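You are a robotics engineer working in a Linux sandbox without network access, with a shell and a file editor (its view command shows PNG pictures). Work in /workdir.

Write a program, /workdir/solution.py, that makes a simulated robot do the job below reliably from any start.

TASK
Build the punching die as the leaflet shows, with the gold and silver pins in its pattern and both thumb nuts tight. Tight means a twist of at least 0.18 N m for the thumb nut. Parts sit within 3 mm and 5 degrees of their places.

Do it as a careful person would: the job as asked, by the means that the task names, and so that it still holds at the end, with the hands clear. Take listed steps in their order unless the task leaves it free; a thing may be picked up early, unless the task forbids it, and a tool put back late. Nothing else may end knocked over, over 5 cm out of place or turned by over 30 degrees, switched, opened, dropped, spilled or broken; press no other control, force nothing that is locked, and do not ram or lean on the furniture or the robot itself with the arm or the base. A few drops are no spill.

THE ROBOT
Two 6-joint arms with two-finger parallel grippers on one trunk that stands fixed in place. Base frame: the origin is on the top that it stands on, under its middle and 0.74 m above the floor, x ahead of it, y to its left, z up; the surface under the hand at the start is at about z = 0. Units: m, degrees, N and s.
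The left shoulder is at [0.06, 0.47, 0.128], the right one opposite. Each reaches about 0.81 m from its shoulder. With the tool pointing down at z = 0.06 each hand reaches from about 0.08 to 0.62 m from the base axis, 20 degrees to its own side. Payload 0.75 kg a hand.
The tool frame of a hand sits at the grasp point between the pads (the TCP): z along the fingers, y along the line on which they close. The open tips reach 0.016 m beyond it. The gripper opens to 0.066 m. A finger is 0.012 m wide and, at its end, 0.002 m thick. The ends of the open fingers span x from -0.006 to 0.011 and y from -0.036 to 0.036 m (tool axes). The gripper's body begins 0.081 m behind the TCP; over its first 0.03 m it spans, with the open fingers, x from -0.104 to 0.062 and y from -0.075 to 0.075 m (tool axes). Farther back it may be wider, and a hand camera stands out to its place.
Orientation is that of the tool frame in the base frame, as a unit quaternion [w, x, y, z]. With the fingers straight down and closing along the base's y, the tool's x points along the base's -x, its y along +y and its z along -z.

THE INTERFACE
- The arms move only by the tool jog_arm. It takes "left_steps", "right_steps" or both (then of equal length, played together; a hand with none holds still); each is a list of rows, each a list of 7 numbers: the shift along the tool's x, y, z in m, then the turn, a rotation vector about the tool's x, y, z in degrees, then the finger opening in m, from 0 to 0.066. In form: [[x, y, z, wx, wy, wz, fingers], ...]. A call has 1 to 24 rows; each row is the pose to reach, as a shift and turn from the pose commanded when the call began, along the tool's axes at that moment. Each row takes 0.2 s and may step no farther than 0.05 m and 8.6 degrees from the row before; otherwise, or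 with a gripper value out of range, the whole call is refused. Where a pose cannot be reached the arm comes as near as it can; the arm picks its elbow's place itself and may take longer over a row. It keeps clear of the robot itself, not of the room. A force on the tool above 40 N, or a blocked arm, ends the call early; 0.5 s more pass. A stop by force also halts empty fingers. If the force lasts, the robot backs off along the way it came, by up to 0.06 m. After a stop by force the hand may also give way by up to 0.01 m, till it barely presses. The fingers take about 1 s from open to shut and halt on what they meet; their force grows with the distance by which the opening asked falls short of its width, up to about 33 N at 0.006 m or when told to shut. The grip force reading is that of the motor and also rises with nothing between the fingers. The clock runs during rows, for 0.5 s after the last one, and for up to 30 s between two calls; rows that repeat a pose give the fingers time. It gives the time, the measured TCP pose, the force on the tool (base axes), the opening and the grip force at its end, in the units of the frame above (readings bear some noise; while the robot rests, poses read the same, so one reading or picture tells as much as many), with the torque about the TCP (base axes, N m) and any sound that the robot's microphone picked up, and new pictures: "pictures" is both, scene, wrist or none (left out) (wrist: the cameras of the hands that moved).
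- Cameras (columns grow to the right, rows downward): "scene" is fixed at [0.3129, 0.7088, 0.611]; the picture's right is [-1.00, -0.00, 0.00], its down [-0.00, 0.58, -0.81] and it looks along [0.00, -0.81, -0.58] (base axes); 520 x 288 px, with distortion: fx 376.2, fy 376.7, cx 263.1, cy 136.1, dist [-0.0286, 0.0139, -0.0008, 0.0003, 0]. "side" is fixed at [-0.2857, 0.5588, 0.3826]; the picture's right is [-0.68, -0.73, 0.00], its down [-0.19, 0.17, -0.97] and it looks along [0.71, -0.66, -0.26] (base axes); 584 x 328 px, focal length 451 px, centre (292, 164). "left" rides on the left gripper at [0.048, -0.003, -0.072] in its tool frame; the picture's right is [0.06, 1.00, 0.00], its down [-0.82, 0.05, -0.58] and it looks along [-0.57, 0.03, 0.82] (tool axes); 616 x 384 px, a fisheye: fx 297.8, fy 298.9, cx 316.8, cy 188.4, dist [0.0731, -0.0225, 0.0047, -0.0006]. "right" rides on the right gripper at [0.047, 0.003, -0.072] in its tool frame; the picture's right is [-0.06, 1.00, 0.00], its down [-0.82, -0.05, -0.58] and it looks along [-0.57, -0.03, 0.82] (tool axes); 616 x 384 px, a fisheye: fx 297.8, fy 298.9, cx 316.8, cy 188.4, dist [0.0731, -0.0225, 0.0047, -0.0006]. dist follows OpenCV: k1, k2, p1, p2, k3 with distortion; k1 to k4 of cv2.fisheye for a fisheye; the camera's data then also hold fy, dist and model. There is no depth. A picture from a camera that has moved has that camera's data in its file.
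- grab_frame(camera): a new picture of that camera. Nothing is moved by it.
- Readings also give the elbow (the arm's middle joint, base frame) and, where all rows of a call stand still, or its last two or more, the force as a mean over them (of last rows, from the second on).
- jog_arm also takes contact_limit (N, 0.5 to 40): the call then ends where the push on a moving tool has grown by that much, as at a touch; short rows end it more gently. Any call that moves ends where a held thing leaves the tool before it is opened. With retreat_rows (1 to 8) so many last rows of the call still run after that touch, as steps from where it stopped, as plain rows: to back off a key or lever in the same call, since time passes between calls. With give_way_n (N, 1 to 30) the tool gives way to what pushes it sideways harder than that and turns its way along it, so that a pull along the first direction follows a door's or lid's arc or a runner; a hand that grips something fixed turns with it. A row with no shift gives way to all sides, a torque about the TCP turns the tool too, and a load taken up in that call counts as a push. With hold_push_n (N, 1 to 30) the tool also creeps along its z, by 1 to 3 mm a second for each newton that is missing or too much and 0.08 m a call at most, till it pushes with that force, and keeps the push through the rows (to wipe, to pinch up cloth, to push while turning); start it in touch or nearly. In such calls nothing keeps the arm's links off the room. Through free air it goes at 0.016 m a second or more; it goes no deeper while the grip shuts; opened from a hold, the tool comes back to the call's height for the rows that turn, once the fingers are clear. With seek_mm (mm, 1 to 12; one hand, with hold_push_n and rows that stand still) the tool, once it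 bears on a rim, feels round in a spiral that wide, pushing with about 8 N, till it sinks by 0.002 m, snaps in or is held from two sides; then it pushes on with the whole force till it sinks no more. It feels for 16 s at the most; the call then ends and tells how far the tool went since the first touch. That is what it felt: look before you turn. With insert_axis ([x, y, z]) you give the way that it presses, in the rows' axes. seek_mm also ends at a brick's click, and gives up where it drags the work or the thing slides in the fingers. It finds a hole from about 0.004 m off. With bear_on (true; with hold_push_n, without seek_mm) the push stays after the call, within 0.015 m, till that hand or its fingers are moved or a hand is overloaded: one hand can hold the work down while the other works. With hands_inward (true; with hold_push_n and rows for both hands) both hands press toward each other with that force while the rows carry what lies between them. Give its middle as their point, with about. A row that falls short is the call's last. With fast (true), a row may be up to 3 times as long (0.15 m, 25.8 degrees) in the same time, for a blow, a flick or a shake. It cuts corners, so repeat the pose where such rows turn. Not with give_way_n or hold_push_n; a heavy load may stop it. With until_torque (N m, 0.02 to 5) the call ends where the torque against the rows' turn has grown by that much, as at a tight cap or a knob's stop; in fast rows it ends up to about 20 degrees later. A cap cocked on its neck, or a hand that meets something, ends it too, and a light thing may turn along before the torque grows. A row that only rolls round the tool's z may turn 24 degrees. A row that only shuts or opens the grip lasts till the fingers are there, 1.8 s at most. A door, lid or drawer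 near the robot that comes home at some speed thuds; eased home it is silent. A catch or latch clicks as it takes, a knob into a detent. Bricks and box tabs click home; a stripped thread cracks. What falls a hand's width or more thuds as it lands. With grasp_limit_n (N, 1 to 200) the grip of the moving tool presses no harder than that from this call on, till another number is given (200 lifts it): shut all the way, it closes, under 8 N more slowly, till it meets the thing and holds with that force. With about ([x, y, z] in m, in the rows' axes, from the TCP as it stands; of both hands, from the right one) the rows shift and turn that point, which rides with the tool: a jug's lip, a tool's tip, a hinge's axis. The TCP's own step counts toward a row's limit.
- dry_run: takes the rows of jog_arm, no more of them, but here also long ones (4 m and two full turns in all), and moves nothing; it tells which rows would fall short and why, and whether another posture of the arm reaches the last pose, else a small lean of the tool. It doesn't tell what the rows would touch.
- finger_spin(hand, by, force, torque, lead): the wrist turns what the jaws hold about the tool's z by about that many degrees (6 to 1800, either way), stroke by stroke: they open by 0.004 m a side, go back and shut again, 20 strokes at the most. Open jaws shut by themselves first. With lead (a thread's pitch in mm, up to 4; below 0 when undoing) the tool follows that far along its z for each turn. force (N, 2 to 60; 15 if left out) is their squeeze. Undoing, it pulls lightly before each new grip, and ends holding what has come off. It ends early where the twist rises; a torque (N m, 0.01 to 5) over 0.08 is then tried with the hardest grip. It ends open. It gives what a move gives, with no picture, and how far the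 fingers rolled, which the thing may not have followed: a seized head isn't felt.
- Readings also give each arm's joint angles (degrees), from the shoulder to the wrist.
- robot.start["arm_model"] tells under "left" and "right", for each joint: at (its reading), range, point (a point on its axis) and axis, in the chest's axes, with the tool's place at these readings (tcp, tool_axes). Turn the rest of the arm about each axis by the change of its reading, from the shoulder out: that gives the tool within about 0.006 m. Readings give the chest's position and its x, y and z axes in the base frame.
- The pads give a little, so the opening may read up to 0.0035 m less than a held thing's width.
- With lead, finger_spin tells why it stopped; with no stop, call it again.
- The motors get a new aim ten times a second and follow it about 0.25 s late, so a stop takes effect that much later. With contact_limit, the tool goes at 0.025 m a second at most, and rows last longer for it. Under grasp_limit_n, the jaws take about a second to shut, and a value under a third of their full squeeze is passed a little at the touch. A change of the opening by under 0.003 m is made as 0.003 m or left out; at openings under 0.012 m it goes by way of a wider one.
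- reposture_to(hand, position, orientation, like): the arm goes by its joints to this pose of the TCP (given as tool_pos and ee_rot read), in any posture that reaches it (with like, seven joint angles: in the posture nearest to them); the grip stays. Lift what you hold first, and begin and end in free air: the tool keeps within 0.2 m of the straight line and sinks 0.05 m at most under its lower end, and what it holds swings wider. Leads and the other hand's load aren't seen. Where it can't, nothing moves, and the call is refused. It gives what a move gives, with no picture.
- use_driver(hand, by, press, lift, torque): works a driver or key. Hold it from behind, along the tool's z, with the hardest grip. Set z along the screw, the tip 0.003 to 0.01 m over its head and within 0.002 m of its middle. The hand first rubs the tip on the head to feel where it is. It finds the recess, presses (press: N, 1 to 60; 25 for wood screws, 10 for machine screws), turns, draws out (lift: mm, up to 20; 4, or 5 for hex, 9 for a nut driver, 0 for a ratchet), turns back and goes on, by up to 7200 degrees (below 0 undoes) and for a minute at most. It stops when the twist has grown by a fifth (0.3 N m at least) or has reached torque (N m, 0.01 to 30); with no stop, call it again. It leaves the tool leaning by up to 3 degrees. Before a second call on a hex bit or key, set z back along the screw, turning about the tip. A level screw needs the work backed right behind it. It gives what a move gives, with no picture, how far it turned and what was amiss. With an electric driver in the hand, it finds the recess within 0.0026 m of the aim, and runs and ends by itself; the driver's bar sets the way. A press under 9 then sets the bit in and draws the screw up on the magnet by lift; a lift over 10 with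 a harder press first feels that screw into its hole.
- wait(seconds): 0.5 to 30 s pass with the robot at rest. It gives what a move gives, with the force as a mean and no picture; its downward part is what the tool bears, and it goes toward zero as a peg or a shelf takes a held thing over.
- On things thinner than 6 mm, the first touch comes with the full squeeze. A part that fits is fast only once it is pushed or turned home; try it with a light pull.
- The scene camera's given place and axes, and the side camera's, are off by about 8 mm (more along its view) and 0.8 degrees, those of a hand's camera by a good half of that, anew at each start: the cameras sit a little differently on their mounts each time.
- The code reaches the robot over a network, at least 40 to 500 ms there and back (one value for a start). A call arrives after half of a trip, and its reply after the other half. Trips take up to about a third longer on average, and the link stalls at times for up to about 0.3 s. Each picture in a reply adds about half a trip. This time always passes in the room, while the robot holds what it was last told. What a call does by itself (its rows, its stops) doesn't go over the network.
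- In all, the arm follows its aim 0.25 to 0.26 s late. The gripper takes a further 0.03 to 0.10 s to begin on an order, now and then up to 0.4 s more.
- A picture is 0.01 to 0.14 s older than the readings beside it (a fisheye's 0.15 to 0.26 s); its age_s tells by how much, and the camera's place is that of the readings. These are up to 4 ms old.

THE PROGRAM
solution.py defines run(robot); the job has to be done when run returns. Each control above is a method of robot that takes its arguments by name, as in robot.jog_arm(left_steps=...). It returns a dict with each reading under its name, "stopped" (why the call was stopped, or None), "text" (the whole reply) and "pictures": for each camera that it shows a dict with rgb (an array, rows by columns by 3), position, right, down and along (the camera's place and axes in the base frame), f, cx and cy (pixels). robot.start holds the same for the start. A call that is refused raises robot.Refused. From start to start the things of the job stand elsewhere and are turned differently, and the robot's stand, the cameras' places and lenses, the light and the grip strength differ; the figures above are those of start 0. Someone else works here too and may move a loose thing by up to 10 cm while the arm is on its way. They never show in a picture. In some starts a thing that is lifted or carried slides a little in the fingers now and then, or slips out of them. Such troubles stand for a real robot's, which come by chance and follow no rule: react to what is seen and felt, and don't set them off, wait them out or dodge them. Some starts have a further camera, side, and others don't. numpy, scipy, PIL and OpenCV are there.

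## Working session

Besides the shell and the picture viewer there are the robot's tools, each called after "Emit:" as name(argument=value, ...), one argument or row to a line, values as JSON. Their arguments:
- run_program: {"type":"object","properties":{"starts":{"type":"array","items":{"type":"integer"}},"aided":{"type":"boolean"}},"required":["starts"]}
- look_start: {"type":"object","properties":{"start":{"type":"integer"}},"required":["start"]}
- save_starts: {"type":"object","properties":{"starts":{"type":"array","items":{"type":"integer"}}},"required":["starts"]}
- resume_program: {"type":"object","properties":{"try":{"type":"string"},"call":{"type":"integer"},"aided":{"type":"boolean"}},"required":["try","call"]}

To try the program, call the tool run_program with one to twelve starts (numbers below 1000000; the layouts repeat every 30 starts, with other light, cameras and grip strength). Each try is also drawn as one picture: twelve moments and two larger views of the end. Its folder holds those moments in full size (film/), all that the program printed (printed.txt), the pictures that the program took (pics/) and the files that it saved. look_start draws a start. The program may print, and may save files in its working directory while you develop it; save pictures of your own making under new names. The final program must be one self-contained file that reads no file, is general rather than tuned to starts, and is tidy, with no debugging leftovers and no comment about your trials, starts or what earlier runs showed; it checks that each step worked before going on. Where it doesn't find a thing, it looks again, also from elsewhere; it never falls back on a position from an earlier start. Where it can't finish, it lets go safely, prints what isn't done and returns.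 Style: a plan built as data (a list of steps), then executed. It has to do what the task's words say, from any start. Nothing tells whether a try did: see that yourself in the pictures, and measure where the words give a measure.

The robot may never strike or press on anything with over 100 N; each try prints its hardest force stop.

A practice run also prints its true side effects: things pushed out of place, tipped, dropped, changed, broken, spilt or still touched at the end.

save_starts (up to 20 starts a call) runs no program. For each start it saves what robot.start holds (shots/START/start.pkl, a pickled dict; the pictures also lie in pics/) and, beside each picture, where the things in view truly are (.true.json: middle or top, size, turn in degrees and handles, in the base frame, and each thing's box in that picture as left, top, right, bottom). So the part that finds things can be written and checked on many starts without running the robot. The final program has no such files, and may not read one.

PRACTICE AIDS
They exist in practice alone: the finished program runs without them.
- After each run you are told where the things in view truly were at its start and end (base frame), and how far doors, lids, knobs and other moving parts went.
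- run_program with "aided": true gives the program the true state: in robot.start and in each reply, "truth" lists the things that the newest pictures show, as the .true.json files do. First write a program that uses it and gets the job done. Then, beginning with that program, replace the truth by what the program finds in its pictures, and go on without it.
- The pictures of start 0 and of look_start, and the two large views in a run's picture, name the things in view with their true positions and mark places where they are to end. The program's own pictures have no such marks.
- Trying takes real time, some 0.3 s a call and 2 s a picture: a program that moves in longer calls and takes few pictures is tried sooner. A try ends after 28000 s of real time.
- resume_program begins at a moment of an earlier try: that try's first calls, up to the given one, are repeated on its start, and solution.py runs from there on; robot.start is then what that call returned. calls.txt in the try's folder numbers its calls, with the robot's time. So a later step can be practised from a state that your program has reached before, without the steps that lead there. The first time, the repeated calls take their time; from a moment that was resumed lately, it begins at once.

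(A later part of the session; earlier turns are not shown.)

```bash
cd /workdir && cat src/a_geom.py src/b_shape.py
```

```text
"""Build the punching die of the leaflet with two soft arms and their hand cameras.

Lengths are in mm and angles in degrees; only the calls to the robot use metres.
A pose is a 4 x 4 matrix, a twist is a small shift followed by a rotation vector.
"""
import cv2
import numpy as np
from scipy.spatial.transform import Rotation

DEG = np.pi / 180


class Trouble(Exception):
    """A step cannot be finished."""


# ---------------------------------------------------------------- poses

def pose(place=(0, 0, 0), axes=np.eye(3)):
    T = np.eye(4)
    T[:3, :3], T[:3, 3] = axes, place
    return T


def twist(x):
    return pose(x[:3], cv2.Rodrigues(np.asarray(x[3:], float) * DEG)[0])


def untwist(T):
    return np.r_[T[:3, 3], Rotation.from_matrix(T[:3, :3]).as_rotvec(degrees=True)]


def shift(x=0, y=0, z=0):
    return pose((x, y, z))


def turn(x=0, y=0, z=0):
    return twist((0, 0, 0, x, y, z))


def flat(x, y, z, yaw=0):
    return twist((x, y, z, 0, 0, yaw))


def yaw_of(T):
    return np.arctan2(T[1, 0], T[0, 0]) / DEG


def lean_of(T):
    return np.arccos(np.clip(T[2, 2], -1, 1)) / DEG


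def inverse(T):
    return pose(-T[:3, :3].T @ T[:3, 3], T[:3, :3].T)


def carry(T, points):
    return np.asarray(points, float) @ T[:3, :3].T + T[:3, 3]


def adjoint(T):
    """Matrix that takes a twist of frame T to the same motion in T's parent frame."""
    A = np.zeros((6, 6))
    A[:3, :3] = A[3:, 3:] = T[:3, :3]
    A[:3, 3:] = np.cross(T[:3, 3], T[:3, :3].T).T * DEG
    return A


def between(start, end, part):
    axes = (start @ twist(untwist(inverse(start) @ end) * part))[:3, :3]
    return pose(start[:3, 3] + (end[:3, 3] - start[:3, 3]) * part, axes)


DOWN = turn(y=180)


# ---------------------------------------------------------------- the arm's links

UPPER_ARM, FOREARM, WRIST_TO_TOOL = np.array([59.55, 0, 300]), 300, 200
LINKS = ((shift(), 2), (shift(), 1), (shift(*UPPER_ARM) @ turn(y=-90), 1),
         (shift(x=FOREARM), 0), (shift(), 1), (shift(), 0))
FLANGE = shift(x=WRIST_TO_TOOL) @ turn(y=90)
JOINT_RANGE = np.array([[-170, -100, 18, -170, 8, -168], [170, 68, 172, 170, 122, 168]])


def chain(shoulder, angles):
    """The tool's pose, and the twist that each joint gives it per degree."""
    T, twists = shift(*shoulder), []
    for (link, axis), angle in zip(LINKS, angles):
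        T = T @ link @ turn(*np.eye(3)[axis] * angle)
        twists.append(np.r_[np.cross(T[:3, 3], T[:3, axis]) * DEG, T[:3, axis]])
    return T @ FLANGE, np.array(twists).T


def joint_angles(shoulder, T):
    """Angles, elbow up, that put the tool at T; None beyond the arm's length."""
    wrist = T[:3, 3] - T[:3, 2] * WRIST_TO_TOOL - shoulder
    upper, span = np.linalg.norm(UPPER_ARM), np.linalg.norm(wrist)
    if not 100 < span < upper + FOREARM:
        return None
    bend = np.arccos((span ** 2 - upper ** 2 - FOREARM ** 2) / (2 * upper * FOREARM)) / DEG
    rise = np.arccos((span ** 2 + upper ** 2 - FOREARM ** 2) / (2 * upper * span)) / DEG
    crank = np.arctan2(UPPER_ARM[0], UPPER_ARM[2]) / DEG
    yaw = np.arctan2(wrist[1], wrist[0]) / DEG
    lift = np.arccos(wrist[2] / span) / DEG - rise - crank
    forearm = turn(z=yaw) @ turn(y=lift + bend + crank - 90)
    rest = (inverse(forearm) @ T @ inverse(FLANGE))[:3, :3]
    return np.r_[yaw, lift, bend + crank, Rotation.from_matrix(rest).as_euler('XYX', degrees=True)]


# ---------------------------------------------------------------- shapes

class Shape:
    """Points along the edges of a body.

    boxes are (length, width, bottom, top), cylinders (x, y, radius, bottom, top),
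    holes and rims (x, y, radius, height); a hole is darker than the face around it.
    lines are (start, end, count) and show from all sides.
    """

    def __init__(self, boxes=(), cylinders=(), holes=(), rims=(), lines=()):
        self.boxes = np.array([[[-a / 2, -b / 2, c], [a / 2, b / 2, d]] for a, b, c, d in boxes])
        self.cylinders, unit, rows, flanks = cylinders, np.eye(3), [], []

        def add(points, step, face, other_face, dark=0):
            columns = [np.broadcast_to(v, points.shape) for v in (points, step, face, other_face)]
            rows.append(np.c_[(*columns, np.full(len(points), dark))])

        def line(start, end, count, face, other_face):
            step = np.subtract(end, start) / count
            add(start + step * (np.arange(count)[:, None] + 0.5), step, face, other_face)

        def circle(x, y, radius, z):
            count = int(np.clip(radius * 3.5, 16, 40))
            angle = np.arange(count) * 2 * np.pi / count
            out = np.c_[np.cos(angle), np.sin(angle), np.zeros(count)]
            return out * radius + (x, y, z), np.cross(unit[2], out) * radius * angle[1], out

        for box in self.boxes:
            for i, j, k in ((0, 1, 2), (1, 2, 0), (2, 0, 1)):
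                for u, v in ((0, 0), (0, 1), (1, 0), (1, 1)):
                    start = unit[j] * box[u, j] + unit[k] * box[v, k]
                    line(start + unit[i] * box[0, i], start + unit[i] * box[1, i],
                         int(max(3, (box[1, i] - box[0, i]) / 4)),
                         unit[j] * (2 * u - 1), unit[k] * (2 * v - 1))
        for x, y, radius, bottom, top in cylinders:
            add(*circle(x, y, radius, bottom), -unit[2])
            add(*circle(x, y, radius, top), unit[2])
            count = int(max(3, (top - bottom) / 1.5))
            step = (top - bottom) / count
            flanks += [(x, y, radius, bottom + step * (i + 0.5), step, side)
                       for i in range(count) for side in (-1, 1)]
        for dark, circles in enumerate((rims, holes)):
            for ring in circles:
                add(*circle(*ring)[:2], unit[2], unit[2], dark)
        for start, end, count in lines:
            line(start, end, count, unit[2], -unit[2])
        self.rows, self.flanks = np.vstack(rows), np.array(flanks).reshape(-1, 6)

    def outline(self, eye):
        """Edge points that face the eye, the step to the next point, and which lie on a hole."""
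        sight = eye - self.rows[:, :3]
        rows = self.rows[((sight * self.rows[:, 6:9]).sum(1) > 0) | ((sight * self.rows[:, 9:12]).sum(1) > 0)]
        x, y, radius, z, step, side = self.flanks.T
        reach = np.hypot(eye[0] - x, eye[1] - y) + 1e-9
        angle = np.arctan2(eye[1] - y, eye[0] - x) + side * np.arccos(np.minimum(radius / reach, 1))
        flanks = np.c_[x + radius * np.cos(angle), y + radius * np.sin(angle), z]
        return (np.vstack([rows[:, :3], flanks]), np.vstack([rows[:, 3:6], np.outer(step, (0, 0, 1))]),
                np.r_[rows[:, 12], 0 * z] > 0)

    def hides(self, points, eye, skin=0.15):
        """Which points cannot be seen from the eye because of this shape."""
        way, hidden = eye - points, np.zeros(len(points), bool)
        way[np.abs(way) < 1e-6] = 1e-6
        for low, high in self.boxes:
            a, b = (low + skin - points) / way, (high - skin - points) / way
            enter, leave = np.minimum(a, b).max(1), np.maximum(a, b).min(1)
            hidden |= (leave > np.maximum(enter, 0)) & (enter < 1)
        for x, y, radius, bottom, top in self.cylinders:
            off, square = points[:, :2] - (x, y), (way[:, :2] ** 2).sum(1)
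            middle = -(off * way[:, :2]).sum(1) / square
            half = np.sqrt(np.maximum(middle ** 2 - ((off ** 2).sum(1) - (radius - skin) ** 2) / square, 0))
            a, b = (bottom + skin - points[:, 2]) / way[:, 2], (top - skin - points[:, 2]) / way[:, 2]
            enter = np.maximum(middle - half, np.minimum(a, b))
            leave = np.minimum(middle + half, np.maximum(a, b))
            hidden |= (leave > np.maximum(enter, 0)) & (enter < 1)
        return hidden

    def distance(self, points):
        """How far the nearest of the points is from this shape; below zero inside it."""
        gaps = [np.maximum(low - points, points - high) for low, high in self.boxes]
        gaps += [np.c_[np.hypot(*(points[:, :2] - (x, y)).T) - radius,
                       np.maximum(bottom - points[:, 2], points[:, 2] - top)]
                 for x, y, radius, bottom, top in self.cylinders]
        return min((np.linalg.norm(np.maximum(g, 0), axis=1) + np.minimum(g.max(1), 0)).min() for g in gaps)


# Corners of the finger on the +y side in the tool frame, y counted from its pad.
FINGER_TIP = np.array([3.6, 0, 16])
FINGER = FINGER_TIP + np.array([[-25.17, 5.49, -56], [-4.87, -0.1, 0], [4.87, -0.05, 0],
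                                [4.87, 2.22, 0], [16.61, 26.78, -58]])


def finger_corners(opening):
    return [(FINGER + (0, opening / 2, 0)) * (1, side, 1) for side in (-1, 1)]


def gripper_points(opening):
    """Points over the fingers, the camera and the underside of the gripper, in the tool frame."""
    up, a, b, side = (v.ravel() for v in np.meshgrid((0, 6, 14, 24, 36, 50, 62, 76, 90), (0, 0.5, 1),
                                                     (0, 0.33, 0.67, 1), (-1, 1)))
    thickness = np.interp(up, (0, 55, 62), (2.2, 26, 42))
    fingers = np.c_[-4.9 - 0.36 * up + a * (9.8 + 0.56 * up), side * (opening / 2 + b * thickness), -up]
    camera = [(x, y, -84) for x in (30, 44, 58) for y in (-21, -7, 7, 21)]
    body = [(x, y, -97) for x in np.linspace(-108, 58, 12) for y in np.linspace(-75, 75, 11)]
    return np.vstack([fingers, camera, body]) + FINGER_TIP


def finger_shape(opening):
    lines = []
    for far, tip_far, tip_near, tip_outer, near in finger_corners(opening):
        for a, b, start, end, count in ((tip_outer, near, 0.03, 0.75, 40), (tip_far, far, 0.06, 0.75, 40),
                                        (tip_near, tip_far, 0.15, 0.85, 10)):
            lines.append((a + (b - a) * start, a + (b - a) * end, count))
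    return Shape(lines=lines)


# ---------------------------------------------------------------- pictures

class View:
    """One picture of a hand's fisheye camera; free marks what the fingers leave in sight."""

    def __init__(self, picture, camera):
        self.image = picture['rgb'].astype(np.float32)
        self.height, self.width = self.image.shape[:2]
        self.focal = np.array([picture['f'], picture['fy']])
        self.centre = np.array([picture['cx'], picture['cy']])
        self.lens = np.r_[np.array(picture['dist'])[::-1], 1]
        self.camera, self.free, self.layers = camera, np.ones((self.height, self.width), bool), {}

    def project(self, points):
        """Pixels of points given in the camera's frame."""
        off = np.hypot(points[..., 0], points[..., 1]) + 1e-9
        angle = np.arctan2(off, points[..., 2])
        bent = angle * np.polyval(self.lens, np.minimum(angle, 1.5) ** 2)
        return points[..., :2] * (bent / off)[..., None] * self.focal + self.centre

    def pixels(self, points):
        return self.project(carry(inverse(self.camera.pose()), points))

    def shows(self, pixels, behind_fingers=True):
        u, v = np.moveaxis(np.round(pixels).astype(int), -1, 0)
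        inside = (u > 3) & (u < self.width - 4) & (v > 3) & (v < self.height - 4)
        return inside & self.free[v * inside, u * inside] if behind_fingers else inside

    def sample(self, pixels, image=None, smooth=cv2.INTER_LINEAR):
        return cv2.remap(self.image if image is None else image, pixels.astype(np.float32), None,
                         smooth, borderMode=cv2.BORDER_REPLICATE)

    def mask_fingers(self, opening):
        mask = np.zeros(self.free.shape, np.uint8)
        for side, corners in zip((-1, 1), finger_corners(opening)):
            corners[0] += (corners[0] - corners[1]) * 0.18
            corners[4] += (corners[3] - corners[4]) * 0.09
            rim = np.vstack([np.linspace(a, b, 8) for a, b in zip(corners, corners[1:])])
            rim = self.project(carry(inverse(self.camera.offset), rim))
            out = rim[-1, 0] + side * 900
            rim = np.vstack([rim, (out, rim[-1, 1] - 40), (out, 900), (rim[0, 0], 900)])
            cv2.fillPoly(mask, [np.round(rim).astype(np.int32)], 1)
        self.free = cv2.dilate(mask, np.ones((7, 7), np.uint8)) == 0

    def edge_layers(self, blur):
        """Strength of edges in eight directions, spread over blur pixels."""
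        if not self.layers:
            smooth = cv2.GaussianBlur(self.image, (0, 0), 0.8)
            gx, gy = (cv2.Sobel(smooth, -1, i, 1 - i, scale=1 / 8) for i in (1, 0))
            xx, xy, yy = (gx * gx).mean(2), (gx * gy).mean(2), (gy * gy).mean(2)
            self.layers[0] = []
            for angle in np.arange(8) * np.pi / 8:
                c, s = np.cos(angle), np.sin(angle)
                across = np.maximum(c * c * xx + 2 * c * s * xy + s * s * yy, 0)
                edge = np.maximum(np.sqrt(across) - 1.5 * np.sqrt(np.maximum(xx + yy - across, 0)) - 0.4, 0)
                self.layers[0].append((edge / (edge + 2.5)).astype(np.float32))
        if blur not in self.layers:
            disc = cv2.getStructuringElement(cv2.MORPH_ELLIPSE, (blur // 2 * 2 + 1,) * 2)
            layers = [cv2.GaussianBlur(cv2.dilate(e, disc), (0, 0), 0.6 * blur) for e in self.layers[0]]
            self.layers[blur] = np.pad(layers, ((0, 0), (1, 1), (1, 1)), constant_values=0.15)
        return self.layers[blur]

    def search(self, marks, motion, blurs, count=2500):
        """The x, in standard deviations, for which marks moved by motion @ x lie best on edges."""
        chance, size = np.random.default_rng(0), motion.shape[2]
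        mean, spread = np.zeros(size), np.eye(size)
        layer = np.round(np.arctan2(marks.normal[:, 1], marks.normal[:, 0]) / (np.pi / 8)).astype(np.int32) % 8
        motion, start = motion.astype(np.float32), marks.pixel.astype(np.float32) + 1.5
        weight = (marks.weight / marks.weight.sum()).astype(np.float32)
        for blur in blurs:
            layers = self.edge_layers(blur)
            trials = (mean + chance.standard_normal((count, size)) @ spread.T).astype(np.float32)
            trials[0] = mean
            u, v = (np.clip(trials @ motion[:, i].T + start[:, i], 0, limit + 1).astype(np.int32)
                    for i, limit in enumerate((self.width, self.height)))
            score = layers.ravel()[(layer * (self.height + 2) + v) * (self.width + 2) + u] @ weight
            best = trials[np.argsort(0.002 * (trials ** 2).sum(1) - score)[:count // 40]]
            mean = (best[0] + best[:8].mean(0)) / 2
            spread = np.linalg.cholesky((best - mean).T @ (best - mean) * 1.2 / len(best)
                                        + 0.03 * spread @ spread.T + 1e-8 * np.eye(size))
        return best[0].astype(float)

    def nearest_edges(self, marks, reach):
        """Distance along each mark's normal to the best edge within reach, and that edge's strength."""
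        steps = np.arange(-reach - 1.5, reach + 1.6, 0.5)
        across = marks.pixel[:, None] + marks.normal[:, None] * steps[:, None]
        along = (marks.normal[:, ::-1] * (1, -1) * np.where(marks.dark, 0.5, 1)[:, None])[:, None]
        colour = sum(self.sample(across + along * i, smooth=cv2.INTER_CUBIC) for i in (-1, 0, 1)) / 3
        slope = (colour[:, 4:] - colour[:, :-4] + colour[:, 3:-1] - colour[:, 1:-3]) / 3
        slope = np.where(marks.dark[:, None], slope.mean(2), np.sqrt((slope ** 2).mean(2)))
        before, here, after, steps = slope[:, :-2], slope[:, 1:-1], slope[:, 2:], steps[3:-3]
        peaks = np.where((here >= before) & (here > after) & (here > 1), here, 0)
        best = np.arange(len(peaks)), (np.sqrt(peaks) * np.exp(-1.4 * (steps / reach) ** 2)).argmax(1)
        curve = np.minimum(before[best] - 2 * here[best] + after[best], -1e-6)
        fine = np.clip(0.25 * (before[best] - after[best]) / curve, -0.5, 0.5)
        return steps[best[1]] + fine, peaks[best]
```

```bash
cd /workdir && cat src/c_map.py src/d_kit.py
```

```text
# ---------------------------------------------------------------- the map

class Frame:
    """A pose relative to a base frame (None is the table), with six uncertain numbers."""

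    def __init__(self, world, base, offset):
        self.base, self.offset, self.index = base, offset, world.enrol(self)

    def pose(self):
        return self.offset if self.base is None else self.base.pose() @ self.offset

    def nudge(self, x):
        self.offset = self.offset @ twist(x)

    def sway(self):
        """Twist, in the table's frame, per unit of each of the six numbers."""
        return adjoint(self.pose())

    def rides_on(self, other):
        return self is other or (self.base is not None and self.base.rides_on(other))


class Joints(Frame):
    """An arm's tool; its six numbers are the errors of the joint readings."""

    def __init__(self, world, shoulder):
        super().__init__(world, None, np.zeros(6))
        self.shoulder, self.angles = np.array(shoulder, float), np.zeros(6)

    def pose(self):
        return chain(self.shoulder, self.angles + self.offset)[0]

    def nudge(self, x):
        self.offset = self.offset + x

    def sway(self):
        return chain(self.shoulder, self.angles + self.offset)[1]


class Thing(Frame):
    """A body of some kind, with its origin under its middle."""

    def __init__(self, world, name, kind, base=None, offset=shift()):
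        super().__init__(world, base, offset)
        self.name, self.kind, self.shape, self.known = name, kind, kind.shape, False
        world.things.append(self)


class Marks:
    """The edge points of some things that a view should show, and how the map moves them."""

    def __init__(self, world, view, things):
        camera, hand = view.camera.pose(), view.camera.base
        to_camera, camera_sway, found = inverse(camera), world.sway(view.camera), []
        blockers = [(t.shape, inverse(t.pose())) for t in world.things if t.known or t in things]
        for number, thing in enumerate(things):
            T = thing.pose()
            points, steps, dark = thing.shape.outline(carry(inverse(T), camera[:3, 3]))
            points, steps = carry(T, points), steps @ T[:3, :3].T
            seen = np.flatnonzero(view.shows(view.pixels(points), not thing.rides_on(hand)))
            for shape, to_shape in blockers:
                seen = seen[~shape.hides(carry(to_shape, points[seen]), carry(to_shape, camera[:3, 3]))]
            points, steps = points[seen], steps[seen]
            pixel = view.project(carry(to_camera, points))
            by_shift = np.stack([view.project(carry(to_camera, points + axis * 0.01)) - pixel
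                                 for axis in np.eye(3)], 2) * 100
            by_twist = np.concatenate([by_shift, np.cross(points[:, None], by_shift) * DEG], 2)
            found.append((pixel, np.einsum('nij,nj->ni', by_shift, steps), dark[seen],
                          by_twist @ (world.sway(thing) - camera_sway), np.full(len(seen), number)))
        self.pixel, step, self.dark, self.motion, self.owner = (np.concatenate(c) for c in zip(*found))
        length = np.linalg.norm(step, axis=1) + 1e-9
        self.normal = step[:, ::-1] * (-1, 1) / length[:, None]
        self.weight = np.minimum(length / 3, 1) * np.where(self.dark, 2, 1)

    def thin(self, count):
        keep = slice(None, None, len(self.pixel) // count + 1)
        for name, values in vars(self).items():
            setattr(self, name, values[keep])
        return self


class World:
    """Where everything is and how well that is known: a Kalman filter fed with edges."""

    def __init__(self):
        self.frames, self.things, self.doubt = [], [], np.zeros((0, 0))

    def enrol(self, frame):
        self.frames.append(frame)
        self.doubt = np.pad(self.doubt, (0, 6))
        return slice(len(self.doubt) - 6, len(self.doubt))

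    def sway(self, frame):
        sway = np.zeros((6, len(self.doubt)))
        while frame is not None:
            sway[:, frame.index], frame = frame.sway(), frame.base
        return sway

    def nudge(self, x):
        for frame in self.frames:
            if x[frame.index].any():
                frame.nudge(x[frame.index])

    def save(self):
        return [(f.base, f.offset) for f in self.frames], self.doubt.copy()

    def restore(self, saved):
        for frame, (base, offset) in zip(self.frames, saved[0]):
            frame.base, frame.offset = base, offset
        self.doubt = saved[1].copy()

    def fade(self, frame, keep):
        self.doubt[frame.index] *= keep
        self.doubt[:, frame.index] *= keep

    def loosen(self, frame, sigmas, about=None):
        """Add doubt about a frame, given along its own axes or those of the pose about."""
        A = np.eye(6) if about is None else adjoint(inverse(frame.pose()) @ about)
        self.doubt[frame.index, frame.index] += A @ np.diag(np.square(sigmas)) @ A.T

    def put(self, thing, base, T, sigmas, about=None):
        """Say that a thing is at T and from now on moves with base."""
        thing.base, thing.offset, thing.known = base, T if base is None else inverse(base.pose()) @ T, True
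        self.fade(thing, 0)
        self.loosen(thing, sigmas, about)

    def root(self):
        values, vectors = np.linalg.eigh(self.doubt)
        return vectors[:, values > 1e-9] * np.sqrt(values[values > 1e-9])

    def anchor(self, view, thing, sigma):
        """Take it that a thing shows within sigma pixels of where the map has it."""
        motion = Marks(self, view, [thing]).motion
        rows = motion.reshape(-1, len(self.doubt)) @ (root := self.root())
        certainty = np.eye(root.shape[1]) + rows.T @ rows * 2 / (max(len(motion), 1) * sigma ** 2)
        self.doubt = root @ np.linalg.solve(certainty, root.T)

    def fit(self, view, things):
        """Move the map so that the things lie on the view's edges; give the share of each that does."""
        root = self.root()
        total = np.zeros(root.shape[1])
        for scale in (1.2, 0.25):
            marks = Marks(self, view, things).thin(450)
            if len(marks.pixel) < 12:
                return np.zeros(len(things))
            motion = marks.motion @ root * scale
            _, sizes, ways = np.linalg.svd(motion.reshape(-1, len(total)), full_matrices=False)
            sizes /= np.sqrt(len(motion))
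            if sizes[0] > 1:
                ways = ways[sizes > 0.4][:10]
                blurs = [b for b in (16, 12, 8, 8, 4, 4, 2, 2) if b <= max(sizes[0] * 0.7, 2)]
                step = view.search(marks, motion @ ways.T, blurs) @ ways * scale
                self.nudge(root @ step)
                total += step
        for reach in (4, 3, 2, 2):
            marks = Marks(self, view, things)
            if len(marks.pixel) < 12:
                return np.zeros(len(things))
            miss, strength = view.nearest_edges(marks, reach)
            rows, step = np.einsum('ni,nij->nj', marks.normal, marks.motion) @ root, 0 * total
            for _ in range(3):
                left = miss - rows @ step
                weight = marks.weight * np.minimum(strength / 10, 1) / (1 + (left * 2.5 / reach) ** 2) ** 2
                certainty = np.eye(len(total)) + rows.T @ (rows * weight[:, None])
                step = np.linalg.solve(certainty, rows.T @ (weight * miss) - total)
            self.nudge(root @ step)
            total += step
        self.doubt = root @ np.linalg.solve(certainty, root.T)
        hit = (np.abs(miss - rows @ step) < 0.9) * np.clip(strength / 2 - 0.5, 0, 1) * marks.weight
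        self.last = marks, hit, total  #D
        hits, full = (np.bincount(marks.owner * 2 + marks.dark, w, 2 * len(things)).reshape(-1, 2)
                      for w in (hit, marks.weight))
        return np.minimum(hits[:, 0] / (full[:, 0] + 2), (hits[:, 1] + 8) / (full[:, 1] + 8) + 0.1)


# ---------------------------------------------------------------- finding things by colour

# Log ratios red : green and blue : green, counted from those of the table.
HUES = {'table': (0, 0), 'grey': (0.3, 0.22), 'wood': (0.52, -0.25), 'blue': (-0.2, 0.7), 'red': (1.3, 0.15)}
AREA_CORNER, AREA_SIZE, CELL = np.array([60, -580]), (290, 540), 2


def colour_map(view, height):
    """For each colour, how much each cell of the work area has it (-1 to 1; 0 where unseen)."""
    cells = np.moveaxis(np.indices(AREA_SIZE), 0, -1) * CELL + AREA_CORNER
    pixels = view.pixels(np.dstack([cells, np.full(AREA_SIZE, height)]))
    eye = view.camera.pose()[:3, 3]
    seen = view.shows(pixels) & (np.linalg.norm(cells - eye[:2], axis=2) < 1.1 * eye[2])
    if seen.sum() < 100:
        return None
    red, green, blue = np.moveaxis(np.log(view.sample(pixels, cv2.blur(view.image, (2, 2))) + 6), -1, 0)
    tone = np.dstack([red - green, blue - green, green])
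    greenness = -tone[seen][:, :2].sum(1)
    tone -= np.median(tone[seen][greenness >= np.median(greenness)], 0)
    like = {name: 1 / (((tone[..., :2] - hue) ** 2).sum(2) + 0.003) ** 2 for name, hue in HUES.items()}
    share = {name: value / sum(like.values()) for name, value in like.items()}
    share['black'] = (1 - share['wood']) * np.clip(-0.5 - tone[..., 2] * 2, 0, 1) * (1 - share['table'] / 2)
    share['light'] = share['grey'] * np.clip(0.7 + tone[..., 2] * 2, 0, 1)
    return {name: ((2 * value - 1) * seen).astype(np.float32) for name, value in share.items()}


def candidates(view, kind, height, count):
    """Poses at which a patch of the kind's size and colour lies in the view, best first."""
    colours = colour_map(view, height + kind.height)
    if colours is None:
        return []
    half = int(kind.length / 2 + 14) // CELL + 4
    x, y = (np.indices((2 * half + 1,) * 2) - half) * CELL
    yaws, scores = np.arange(-90, 90, 3 if kind.length > 50 else 180), []
    for yaw in yaws * DEG:
        along, across = x * np.cos(yaw) + y * np.sin(yaw), y * np.cos(yaw) - x * np.sin(yaw)
        outside = np.maximum(np.abs(along) - kind.length / 2, np.abs(across) - kind.width / 2)
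        inner, border = outside < 0, (outside > 2) & (outside < 14)
        pattern = (inner / inner.sum() - border / border.sum()).astype(np.float32)
        scores.append(cv2.filter2D(colours[kind.colour], -1, pattern, borderType=cv2.BORDER_CONSTANT))
    best, best_yaw, poses = np.max(scores, 0), yaws[np.argmax(scores, 0)], []
    while len(poses) < count and best.max() > 0.5:
        cell = np.unravel_index(best.argmax(), best.shape)
        poses.append(flat(*(AREA_CORNER + np.array(cell) * CELL), height, best_yaw[cell]))
        cv2.circle(best, (int(cell[1]), int(cell[0])), int(min(kind.length, 60) / CELL), 0, -1)
    return poses


# ---------------------------------------------------------------- the kit

class Kind:
    """Shape, outer size and colour of a kind of thing."""

    def __init__(self, shape, length, width, height, colour):
        self.shape, self.length, self.width, self.height, self.colour = shape, length, width, height, colour


POSTS = {'left': 121.9, 'right': -121.9}          # along the die, whose x points to the robot's left
POST_TOP = 92
PIN_HOLES = (3.5 - np.arange(8)) * 25.4
RACK_HOLES = (3.5 - np.arange(8)) * 36


def ring_kind(radius, bore, height, colour):
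    shape = Shape(cylinders=[(0, 0, radius, 0, height)], rims=[(0, 0, bore, height)])
    return Kind(shape, 2 * radius, 2 * radius, height, colour)


def bar_kind(width, height, post_hole, pin_hole, colour):
    holes = [(x, 0, post_hole, height) for x in POSTS.values()]
    holes += [(x, 0, pin_hole, height) for x in PIN_HOLES if pin_hole]
    return Kind(Shape([(273.8, width, 0, height)], holes=holes), 273.8, width, height, colour)


def pin_kind(length, colour):
    shape = Shape(cylinders=[(0, 0, 3, 0, length - 10), (0, 0, 6.4, length - 10, length)])
    return Kind(shape, 12.8, 12.8, length, colour)


DIE = Kind(Shape([(283.8, 72, 0, 18)], [(x, 0, 4, 18, POST_TOP) for x in POSTS.values()],
                 [(x, 0, 3.1, 18) for x in PIN_HOLES]), 284, 72, 18, 'grey')
TRAY = Kind(Shape([(168, 108, 0, 10)]), 168, 108, 10, 'wood')
RACK = Kind(Shape([(290, 48, 0, 6), (290, 32, 6, 30)]), 290, 48, 15, 'wood')
GUIDE_BAR = bar_kind(30, 14, 4.3, 3.3, 'light')
PIN_CARRIER = bar_kind(26, 8, 4.2, 3.1, 'black')
PRESSURE_BAR = bar_kind(24, 8, 4.5, 0, 'blue')
SPACER = ring_kind(12, 4.6, 5, 'wood')
BUFFER = ring_kind(10.4, 4.5, 20, 'red')
NUT = ring_kind(13.9, 4.1, 14, 'black')
GOLD_PIN, SILVER_PIN = pin_kind(51, 'wood'), pin_kind(47, 'grey')
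RAIL_TOP, RACK_FLOOR = 12, 6
ON_TRAY = (('spacer', SPACER, -60, 18), ('buffer', BUFFER, 0, 10), ('nut', NUT, 60, 10))
```

```bash
cd /workdir && cat src/e_arm.py src/f_job.py
```

```text
# ---------------------------------------------------------------- the arms

CAMERA_MOUNTS = {'left': (47.4, -2.9, -71.9, -28.11, -26.41, 83.63),
                 'right': (47.6, 2.8, -71.9, -26.88, -28.55, 90.2)}
JOINT_SCATTER = np.array([0.08, 0.12, 0.18, 0.1, 0.16, 0.14])
OPEN = 66
MAST = 186                     # the robot lets no hand nearer than this to its own axis


class Arm:
    """An arm with friction in its joints: each joint is told to go a lead beyond where it shall stop."""

    def __init__(self, robot, world, name):
        self.robot, self.world, self.name = robot, world, name
        self.side = 1 if name == 'left' else -1
        self.joints = Joints(world, (60, 470 * self.side, 128))
        self.hand = Frame(world, self.joints, shift())
        self.camera = Frame(world, self.hand, twist(CAMERA_MOUNTS[name]))
        world.loosen(self.joints, (0.5, 0.6, 0.6, 2, 2, 2))
        world.loosen(self.camera, (3, 3, 5, 0.4, 0.4, 0.4))
        self.leads = np.array([[-0.14, -2.45, -0.8, -0.18, -0.25, -0.15], [0.14, -0.1, 0.15, 0.18, 0.25, 0.25]])
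        self.read(robot.start)
        self.told, self.grip = self.joints.angles.copy(), OPEN
        self.in_step, self.last_look = False, None

    def read(self, reply):
        w, x, y, z = reply[self.name + '_ee_rot']
        T = pose(np.array(reply[self.name + '_tool_pos']) * 1000, Rotation.from_quat((x, y, z, w)).as_matrix())
        angles = joint_angles(self.joints.shoulder, T)
        if angles is None:
            raise Trouble(f'the {self.name} arm is stretched out')
        self.joints.angles, self.opening = angles, reply[self.name + '_grip_width'] * 1000
        return reply

    def angles_for(self, T):
        """Joint readings at which the hand truly is at T; None if it cannot get there."""
        angles = joint_angles(self.joints.shoulder, T @ inverse(self.hand.offset))
        if angles is not None and np.hypot(*carry(T, [(0, 0, 0), (0, 0, -WRIST_TO_TOOL)]).T[:2]).min() > MAST:
            angles -= self.joints.offset
            if ((angles > JOINT_RANGE[0]) & (angles < JOINT_RANGE[1])).all():
                return angles
        return None

    def get_in_step(self):
        """Give an absolute order, so that later relative rows start from a known pose."""
        self.told = self.joints.angles + self.leads.mean(0)
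        T = chain(self.joints.shoulder, self.told)[0]
        x, y, z, w = Rotation.from_matrix(T[:3, :3]).as_quat().tolist()
        self.read(self.robot.reposture_to(hand=self.name, position=(T[:3, 3] / 1000).tolist(),
                                          orientation=[w, x, y, z]))
        self.in_step = True

    def play(self, orders, **options):
        """Send joint orders as rows; false if the robot stopped early."""
        rows, before = [], self.told
        for order in orders:
            move = untwist(inverse(chain(self.joints.shoulder, before)[0]) @ chain(self.joints.shoulder, order)[0])
            count = int(max(np.linalg.norm(move[:3]) / 45, np.linalg.norm(move[3:]) / 8)) + 1
            rows.extend(np.linspace(before, order, count + 1)[1:])
            before = order
        for first in range(0, len(rows), 24):
            batch, origin = rows[first:first + 24], inverse(chain(self.joints.shoulder, self.told)[0])
            moves = [untwist(origin @ chain(self.joints.shoulder, row)[0]) for row in batch]
            steps = [[*(m[:3] / 1000).tolist(), *m[3:].tolist(), float(self.grip) / 1000] for m in moves]
            before = self.joints.angles  #D
            reply = self.read(self.robot.jog_arm(**{self.name + '_steps': steps}, pictures='none', **options))
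            self.told = batch[-1]
            MOVES.append(dict(hand=self.name, before=before, rows=batch, after=self.joints.angles, grip=self.grip, w=self.opening, call=self.robot.count, t=reply['time_s'], F=reply[self.name + '_ft_force'], held=[t.name for t in self.world.things if t.base is self.hand]))  #D
            if reply['stopped'] or 'out of reach' in reply['text']:
                log('STOP', reply['stopped'])  #D
                self.told, self.in_step = self.joints.angles.copy(), False
                return False
        return True

    def follow(self, path, free=True):
        """Run along a list of joint angles; in free air, learn the leads from where that ends."""
        at, way, orders = self.joints.angles, np.zeros(6), []
        for angles in path:
            moves = np.abs(angles - at) > 0.03
            way, at = np.where(moves, np.sign(angles - at), way), np.where(moves, angles, at)
            orders.append(at + self.leads.mean(0) + way * np.ptp(self.leads, axis=0) / 2)
        done = self.play(orders + orders[-1:])
        MOVES[-1].update(way=way, goal=at, free=free, leads=self.leads.copy())  #D
        if done and free and self.in_step:
            lesson = np.clip(at - self.joints.angles, -0.6, 0.6) * 0.3
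            self.leads += [lesson * (way < 0), lesson * (way > 0)]
        return done

    def straight(self, start, end, pace):
        """Joint angles along a straight line, about pace mm apart and closer toward its end."""
        move = untwist(inverse(start) @ end)
        count = int(max(np.linalg.norm(move[:3]) / pace, np.linalg.norm(move[3:]) / 6) * 1.3) + 1
        path = [self.angles_for(between(start, end, part)) for part in eased(count)]
        if any(angles is None for angles in path):
            raise Trouble(f'a place is beyond the reach of the {self.name} arm')
        return path

    def slide(self, goal, pace=10, free=True):
        return self.follow(self.straight(self.hand.pose(), goal, pace), free)

    def raised(self, T, level):
        """T lifted to a level, and drawn toward the shoulder as far as the reach demands."""
        T = shift(z=max(level - T[2, 3], 0)) @ T
        inward = np.append((self.joints.shoulder - T[:3, 3])[:2], 0)
        for part in np.arange(0, 0.5, 0.01):
            angles = self.angles_for(shift(*inward * part) @ T)
            if angles is not None and angles[2] > JOINT_RANGE[0, 2] + 10:
                return shift(*inward * part) @ T
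        raise Trouble(f'the {self.name} arm cannot get over the work')

    def travel(self, goal, level):
        """Up to a level, across by the joints, and down to the goal."""
        start = self.hand.pose()
        up, over = self.raised(start, level), self.raised(goal, level)
        path = self.straight(start, up, 20) if up[2, 3] > start[2, 3] + 2 else []
        a, b = self.angles_for(up), self.angles_for(over)
        count = int(max(np.linalg.norm((up - over)[:3, 3]) / 25, np.abs(b - a).max() / 7) * 1.3) + 1
        path += [a + (b - a) * part for part in eased(count)]
        if over[2, 3] > goal[2, 3]:
            path += self.straight(over, goal, 20)
        if not self.follow(path):
            raise Trouble(f'the {self.name} arm met something on its way')
        if not self.in_step:
            self.get_in_step()

    def settle(self, goal, points, within, tries=8):
        """Bring points that ride with the hand to their places at the goal, moving few joints at a time."""
        places = carry(goal, points)
        weights = np.r_[np.tile((1, 1, within / 1.2), len(points)) / np.sqrt(len(points)), (within / 1.2,) * 3]
        for _ in range(tries):
            now = self.hand.pose()
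            at, slant = carry(now, points), goal[:3, :3] @ untwist(inverse(now) @ goal)[3:]
            miss = np.r_[(places - at).ravel(), slant] * weights
            log('  settle', (places - at).ravel(), slant)  #D
            if np.hypot(*(places - at).T[:2]).max() < within and np.linalg.norm(miss) < 1.5 * within:
                return True
            twists = self.joints.sway()
            effect = np.vstack([*(twists[:3] + np.cross(twists[3:].T, p).T * DEG for p in at), twists[3:]])
            effect *= weights[:, None]
            scatter = ((effect * JOINT_SCATTER) ** 2).sum(0) * 0.3
            best = np.inf, None
            for choice in range(1, 64):
                used = (choice >> np.arange(6)) % 2
                step = np.linalg.lstsq(effect * used, miss, rcond=None)[0] * used
                cost = ((miss - effect @ step) ** 2).sum() + scatter @ used
                if cost < best[0]:
                    best = cost, step
            log('     step', best[1])  #D
            if not self.follow([self.joints.angles + best[1]]):
                return False
        return False

    def dip(self, depth, free=False):
        """Lower the hand by the shoulder alone: the other joints stay stuck, so it does not stray."""
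        twists = self.joints.sway()
        fall = -(twists[:3, 1] + np.cross(twists[3:, 1], self.hand.pose()[:3, 3]) * DEG)[2]
        parts = np.linspace(0, 1, int(abs(depth) / 3) + 2)[1:]
        return self.follow([self.joints.angles + np.eye(6)[1] * depth / fall * part for part in parts], free)

    def set_grip(self, opening, **options):
        self.grip = opening
        return self.play([self.joints.angles + self.leads.mean(0)] * 2, **options)

    def view(self):
        """Take a picture. The hand's unexplained error is partly new wherever it has moved."""
        still = {self.name + '_steps': [[0, 0, 0, 0, 0, 0, float(self.grip) / 1000]]}
        picture = self.read(self.robot.jog_arm(**still, pictures='wrist'))['pictures'][self.name]
        now, keep = self.hand.pose(), 0
        if self.last_look is not None:
            move = untwist(inverse(self.last_look) @ now)
            keep = 0.98 * np.exp(-np.linalg.norm(move[:3]) / 400 - np.linalg.norm(move[3:]) / 150)
        self.hand.offset, self.last_look = twist(untwist(self.hand.offset) * keep), now
        self.world.fade(self.hand, keep)
        self.world.loosen(self.hand, np.sqrt(1 - keep ** 2) * np.array([1, 1, 1, 0.25, 0.25, 0.25]))
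        view = View(picture, self.camera)
        view.mask_fingers(self.opening)
        view.call = self.robot.count; view.opening = self.opening  #D
        return view


def eased(count):
    """Parts of a way, with a soft start and stop."""
    parts = np.arange(1, count + 1) / count
    return parts - np.sin(2 * np.pi * parts) / (4 * np.pi)


# ---------------------------------------------------------------- the work

SEEN = 0.35                    # share of a thing's outline that has to lie on edges
OVER_ALL = POST_TOP + 22       # what travels keeps above this height
ON_TABLE = (1, 1, 0.02, 0.005, 0.005, 1)

# Places of the hand (x, y, z, yaw) from which the left or the right camera overlooks the table.
LOOKOUTS = {'left': ((265, 150, 290, 0), (215, 230, 260, 0), (350, 170, 260, 0), (170, 130, 270, 0)),
            'right': ((265, -150, 290, 0), (330, -365, 290, 90), (380, -170, 250, 0), (170, -130, 270, 0))}


class Job:
    def __init__(self, robot):
        self.world = world = World()
        self.arms = {name: Arm(robot, world, name) for name in ('left', 'right')}
        self.things = {}
        for name, kind in (('die', DIE), ('tray', TRAY), ('rack', RACK), ('guide bar', GUIDE_BAR),
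                           ('pin carrier', PIN_CARRIER), ('pressure bar', PRESSURE_BAR)):
            self.things[name] = Thing(world, name, kind)
        self.die, self.tray, self.rack = (self.things[name] for name in ('die', 'tray', 'rack'))
        for name, kind, x, z in ON_TRAY:
            for side, y in (('left', 30), ('right', -30)):
                self.add_rider(f'{side} {name}', kind, self.tray, shift(x, y, z))
        for number, x in enumerate(RACK_HOLES):
            self.add_rider(f'pin {number + 1}', GOLD_PIN if number in (1, 2, 4, 5) else SILVER_PIN, self.rack, shift(x, 0, RACK_FLOOR))

    def add_rider(self, name, kind, base, offset):
        self.things[name] = Thing(self.world, name, kind, base, offset)
        self.world.loosen(self.things[name], (0.3, 0.3, 0.1, 0.2, 0.2, 0))

    def riders(self, base):
        return [thing for thing in self.world.things if thing.rides_on(base)]

    # ------------------------------------------------------------ seeing

    def match(self, view, things, need=SEEN):
        """Fit things to a view; the map keeps the result only if the first of them is there."""
        saved = self.world.save()
        snap(self, view, things)  #D
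        shares = self.world.fit(view, things)
        overlay(self, view, things, shares, saved)  #D
        if shares[0] < need:
            self.world.restore(saved)
        return shares[0] >= need

    def spot(self, view, thing, height):
        """Look for a thing anywhere in a view."""
        before, was_known, best = self.world.save(), thing.known, (0.6, None)
        group = self.riders(thing)
        for guess in candidates(view, thing.kind, height, 3):
            self.world.put(thing, None, facing(guess, thing), np.multiply(ON_TABLE, (60, 60, 1, 1, 1, 20)))
            self.world.anchor(view, thing, 4)
            snap(self, view, group)  #D
            shares = self.world.fit(view, group)
            overlay(self, view, group, shares, before)  #D
            share = (shares[0] + np.median(shares)) / 2
            if share > best[0]:
                best = share, self.world.save()
            self.world.restore(before)
            if share > 0.85:
                break
        thing.known = was_known
        if best[1]:
            self.world.restore(best[1])
            for member in group:
                member.known = True
        return best[1] is not None

    def find(self, hand, name, first=0):
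        arm, thing = self.arms[hand], self.things[name]
        self.make_way(arm)
        for x, y, z, yaw in np.roll(LOOKOUTS[hand], -first, 0):
            arm.grip = OPEN
            arm.travel(flat(x, y, z, yaw) @ DOWN, OVER_ALL + 16)
            if self.spot(arm.view(), thing, RAIL_TOP if thing.kind.length == GUIDE_BAR.length else 0):
                return
        raise Trouble(f'the {name} is nowhere to be seen')

    def observe(self, arm, thing):
        """Measure a thing on the table, and all that rides on it, from where the hand is."""
        view = arm.view()
        for doubt in (0.15, 3):
            self.world.loosen(thing, np.multiply(ON_TABLE, (doubt, doubt, 1, 1, 1, doubt / 3)))
            if self.match(view, self.riders(thing)):
                return view
        raise Trouble(f'the {thing.name} is not where it was')

    def wake(self, hand):
        """Find out how the camera sits on the hand, from the fingers in its picture."""
        arm = self.arms[hand]
        arm.get_in_step()
        fingers = Thing(self.world, 'fingers', Kind(finger_shape(arm.opening), 0, 0, 0, ''), arm.hand)
        if not self.match(arm.view(), [fingers], 0.5):
            raise Trouble(f'the {hand} camera does not show its fingers')
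        self.world.things.remove(fingers)

    # ------------------------------------------------------------ moving

    def make_way(self, arm):
        other = self.arms['right' if arm.name == 'left' else 'left']
        if other.hand.pose()[1, 3] * other.side < 350:
            other.travel(flat(240, 400 * other.side, 200, 0) @ DOWN, 200)

    def room(self, points, but):
        """Distance from points to the nearest thing, other than those left out."""
        return min(thing.shape.distance(carry(inverse(thing.pose()), points))
                   for thing in self.world.things if thing.known and thing not in but)

    def choose(self, arm, options, opening, but, rise):
        """Of (cost, hand pose) pairs, the pose with the easiest reach and enough room for the gripper."""
        best, points = (np.inf, None), gripper_points(opening)
        for cost, T in options:
            angles = arm.angles_for(shift(z=rise) @ T)
            if angles is not None and arm.angles_for(T) is not None:
                cost += max(50 - angles[2], 0) + abs(angles[5]) / 30
                if cost < best[0]:
                    cost += 3 * max(10 - self.room(carry(T, points), but), 0)
                    best = min(best, (cost, T), key=lambda pair: pair[0])
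        if best[1] is None:
            raise Trouble(f'a place is beyond the reach of the {arm.name} arm')
        log('choose', best[0], arm.angles_for(best[1]), 'room', self.room(carry(best[1], points), but))  #D
        return best[1]

    def pick(self, hand, name):
        arm, thing = self.arms[hand], self.things[name]
        self.make_way(arm)
        fixture = thing.base or thing
        tips, along, force = GRIPS[thing.kind]
        is_bar = thing.kind.length > 50
        options = []
        for yaw in (0, 180) if is_bar else range(0, 360, 15):
            for lean in (0, 10, 20) if thing.kind in (GOLD_PIN, SILVER_PIN) else (0,):
                grip = shift(z=tips + 4) @ turn(z=yaw) @ turn(y=-lean) @ DOWN @ shift(-along, 0, -12)
                options.append((lean * 0.5, thing.pose() @ grip))
        grip = inverse(thing.pose()) @ self.choose(arm, options, thing.kind.width + 12, (thing, fixture), 40)
        arm.grip = OPEN
        arm.travel(shift(z=thing.kind.height - tips + 25) @ thing.pose() @ grip, OVER_ALL + 16)
        self.observe(arm, fixture)
        arm.grip = thing.kind.width + 12
        arm.slide(shift(z=thing.kind.height - tips + 4) @ thing.pose() @ grip)
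        arm.settle(shift(z=thing.kind.height - tips + 4) @ thing.pose() @ grip, [FINGER_TIP], 0.8, 3)
        arm.slide(shift(z=1) @ thing.pose() @ grip)
        self.observe(arm, fixture)
        arm.settle(thing.pose() @ grip, [FINGER_TIP], 0.5, 4)
        arm.set_grip(0, grasp_limit_n=force)
        log('grip', arm.opening, untwist(inverse(grip) @ inverse(thing.pose()) @ arm.hand.pose()))  #D
        if abs(arm.opening - thing.kind.width) > 4:
            raise Trouble(f'the fingers missed the {name}')
        self.world.put(thing, arm.hand, thing.pose(), (0.7, 0.7, 0.5, 1, 2, 1), arm.hand.pose() @ shift(along, 0, 12))
        arm.slide(shift(z=40) @ arm.hand.pose(), free=False)
        self.match(arm.view(), [thing])
        log('held', untwist(thing.offset @ grip), arm.opening)  #D

    def fit_on(self, hand, name, x, mouth, seat):
        arm, thing = self.arms[hand], self.things[name]
        is_bar = thing.kind.length > 50
        tips, along, force = GRIPS[thing.kind]
        yaws = (0, 180) if is_bar else range(0, 360, 15)
        hold = self.choose(arm, [(0, self.die.pose() @ flat(x, 0, seat, yaw) @ inverse(thing.offset)) for yaw in yaws],
                           thing.kind.width + 10, [thing], mouth - seat + 25)
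        spot = shift(z=mouth - seat) @ inverse(self.die.pose()) @ hold @ thing.offset
        def goal(height):
            return self.die.pose() @ shift(z=height) @ spot @ inverse(thing.offset)
        def points():
            return carry(thing.offset, [(x, 0, 0) for x in (POSTS.values() if is_bar else (0,))])
        def look():
            view = self.observe(arm, self.die)
            self.world.loosen(thing, (0.3, 0.1, 0.3, 0.3, 0.7, 0.2), arm.hand.pose() @ shift(along, 0, 12))
            self.match(view, [thing])
            log('at', untwist(inverse(self.die.pose() @ spot) @ thing.pose()), 'w', arm.opening)  #D
        arm.travel(goal(25), goal(OVER_ALL - mouth)[2, 3])
        look()
        arm.slide(goal(4))
        for _ in range(2):
            arm.settle(goal(3), points(), 0.35)
            look()
        arm.settle(goal(3), points(), 0.35)
        if thing.kind is NUT:
            arm.dip(7)
            look()
            for _ in range(5):
                reply = arm.read(arm.robot.finger_spin(hand=hand, by=1080, force=15, torque=0.25, lead=1.25))
                arm.told, arm.in_step, arm.grip = arm.joints.angles.copy(), False, arm.opening
                log('spun', untwist(inverse(self.die.pose() @ spot) @ thing.pose()), arm.opening, arm.joints.angles)  #D
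                self.observe(arm, self.die)
            raise Trouble('nut')
        arm.dip(9)
        log('dipped', untwist(inverse(self.die.pose() @ spot) @ thing.pose()))  #D
        look()
        if (thing.pose()[2, 3] > mouth - 3):
            raise Trouble('not in')
        arm.slide(goal(seat - mouth + 4), 6, free=False)
        log('low', untwist(inverse(self.die.pose() @ spot) @ thing.pose()))  #D
        arm.dip(thing.pose()[2, 3] - seat + 0.5)
        log('seated', untwist(inverse(self.die.pose() @ spot) @ thing.pose()))  #D
        look()
        arm.set_grip(thing.kind.width + 10)
        self.world.put(thing, self.die, self.die.pose() @ shift(z=seat - mouth) @ spot, (0.3, 0.3, 0.3, 0.1, 0.1, 0.05))
        arm.slide(shift(z=max(30, POST_TOP + 25 - arm.hand.pose()[2, 3])) @ arm.hand.pose())
        self.observe(arm, self.die)

    def hand_over(self, name):
        arm, thing = self.arms['left'], self.things[name]
        spots = [shift(x, y) for x in range(195, 400, 10) for y in range(-90, 100, 15)]
        spots = [T for T in spots if all(a.angles_for(shift(z=90) @ T @ DOWN) is not None for a in self.arms.values())]
        spot = max(spots, key=lambda T: min(self.room(carry(T, [(0, 0, 5)]), [thing]), 45) - abs(T[1, 3]) / 20 - T[0, 3] / 50)
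        hold = self.choose(arm, [(0, spot @ turn(z=yaw) @ inverse(thing.offset)) for yaw in range(0, 360, 15)],
                           thing.kind.width + 10, [thing], 50)
        arm.travel(shift(z=6) @ hold, OVER_ALL + 30)
        self.observe(arm, self.die)
        arm.dip(thing.pose()[2, 3] + 1)
        log('down', untwist(thing.pose()))  #D
        arm.set_grip(thing.kind.width + 10)
        self.world.put(thing, None, flat(*thing.pose()[:2, 3], 0), (1, 1, 0.02, 0.005, 0.005, 0))
        arm.slide(shift(z=40) @ arm.hand.pose())


def facing(T, thing):
    """Of the two ways round that a thing's outline allows, the one in which the map counts its parts."""
    wanted = 90 if thing.kind in (DIE, RACK) else 0
    return T if np.cos((yaw_of(T) - wanted) * DEG) > 0 else T @ turn(z=180)


# Height of the fingertips over a part's foot, its place along the tool's x, and the squeeze in N.
GRIPS = {SPACER: (0.8, 3, 200), BUFFER: (9, 3, 200), NUT: (3, 0, 200), GUIDE_BAR: (3, 3, 200),
         PIN_CARRIER: (1, 3, 200), PRESSURE_BAR: (1, 3, 200), GOLD_PIN: (43, 3, 200), SILVER_PIN: (39, 3, 200)}

PLAN = [('wake', 'left'), ('wake', 'right'),
        ('find', 'right', 'die'), ('find', 'right', 'guide bar', 1), ('find', 'right', 'pin carrier', 1), ('find', 'right', 'pressure bar', 1),
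        ('find', 'right', 'rack', 2), ('find', 'left', 'die'), ('find', 'left', 'tray', 1),
        ('pick', 'left', 'left spacer'), ('fit_on', 'left', 'left spacer', POSTS['left'], POST_TOP, 18),
        ('pick', 'left', 'right spacer'), ('hand_over', 'right spacer'),
        ('pick', 'right', 'right spacer'), ('fit_on', 'right', 'right spacer', POSTS['right'], POST_TOP, 18),
        ('pick', 'right', 'guide bar'), ('fit_on', 'right', 'guide bar', 0, POST_TOP, 23),
        ('pick', 'left', 'left buffer'), ('fit_on', 'left', 'left buffer', POSTS['left'], POST_TOP, 37),
        ('pick', 'left', 'right buffer'), ('hand_over', 'right buffer'),
        ('pick', 'right', 'right buffer'), ('fit_on', 'right', 'right buffer', POSTS['right'], POST_TOP, 37),
        ('pick', 'right', 'pin carrier'), ('fit_on', 'right', 'pin carrier', 0, POST_TOP, 57),
        *(step for hand, pin, hole, seat in (('left', 2, 1, 24), ('left', 3, 3, 24), ('right', 5, 6, 24), ('right', 6, 8, 24),
                                             ('right', 7, 5, 28), ('right', 8, 7, 28), ('left', 1, 2, 28), ('left', 4, 4, 28))
          for step in (('pick', hand, f'pin {pin}'), ('fit_on', hand, f'pin {pin}', PIN_HOLES[hole - 1], 65, seat))),
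        ('pick', 'right', 'pressure bar'), ('fit_on', 'right', 'pressure bar', 0, POST_TOP, 75),
        ('pick', 'left', 'left nut'), ('fit_on', 'left', 'left nut', POSTS['left'], POST_TOP, 83),
        ]


def run(robot):
    job = Job(robot)
    for step in PLAN:
        getattr(job, step[0])(*step[1:])
```

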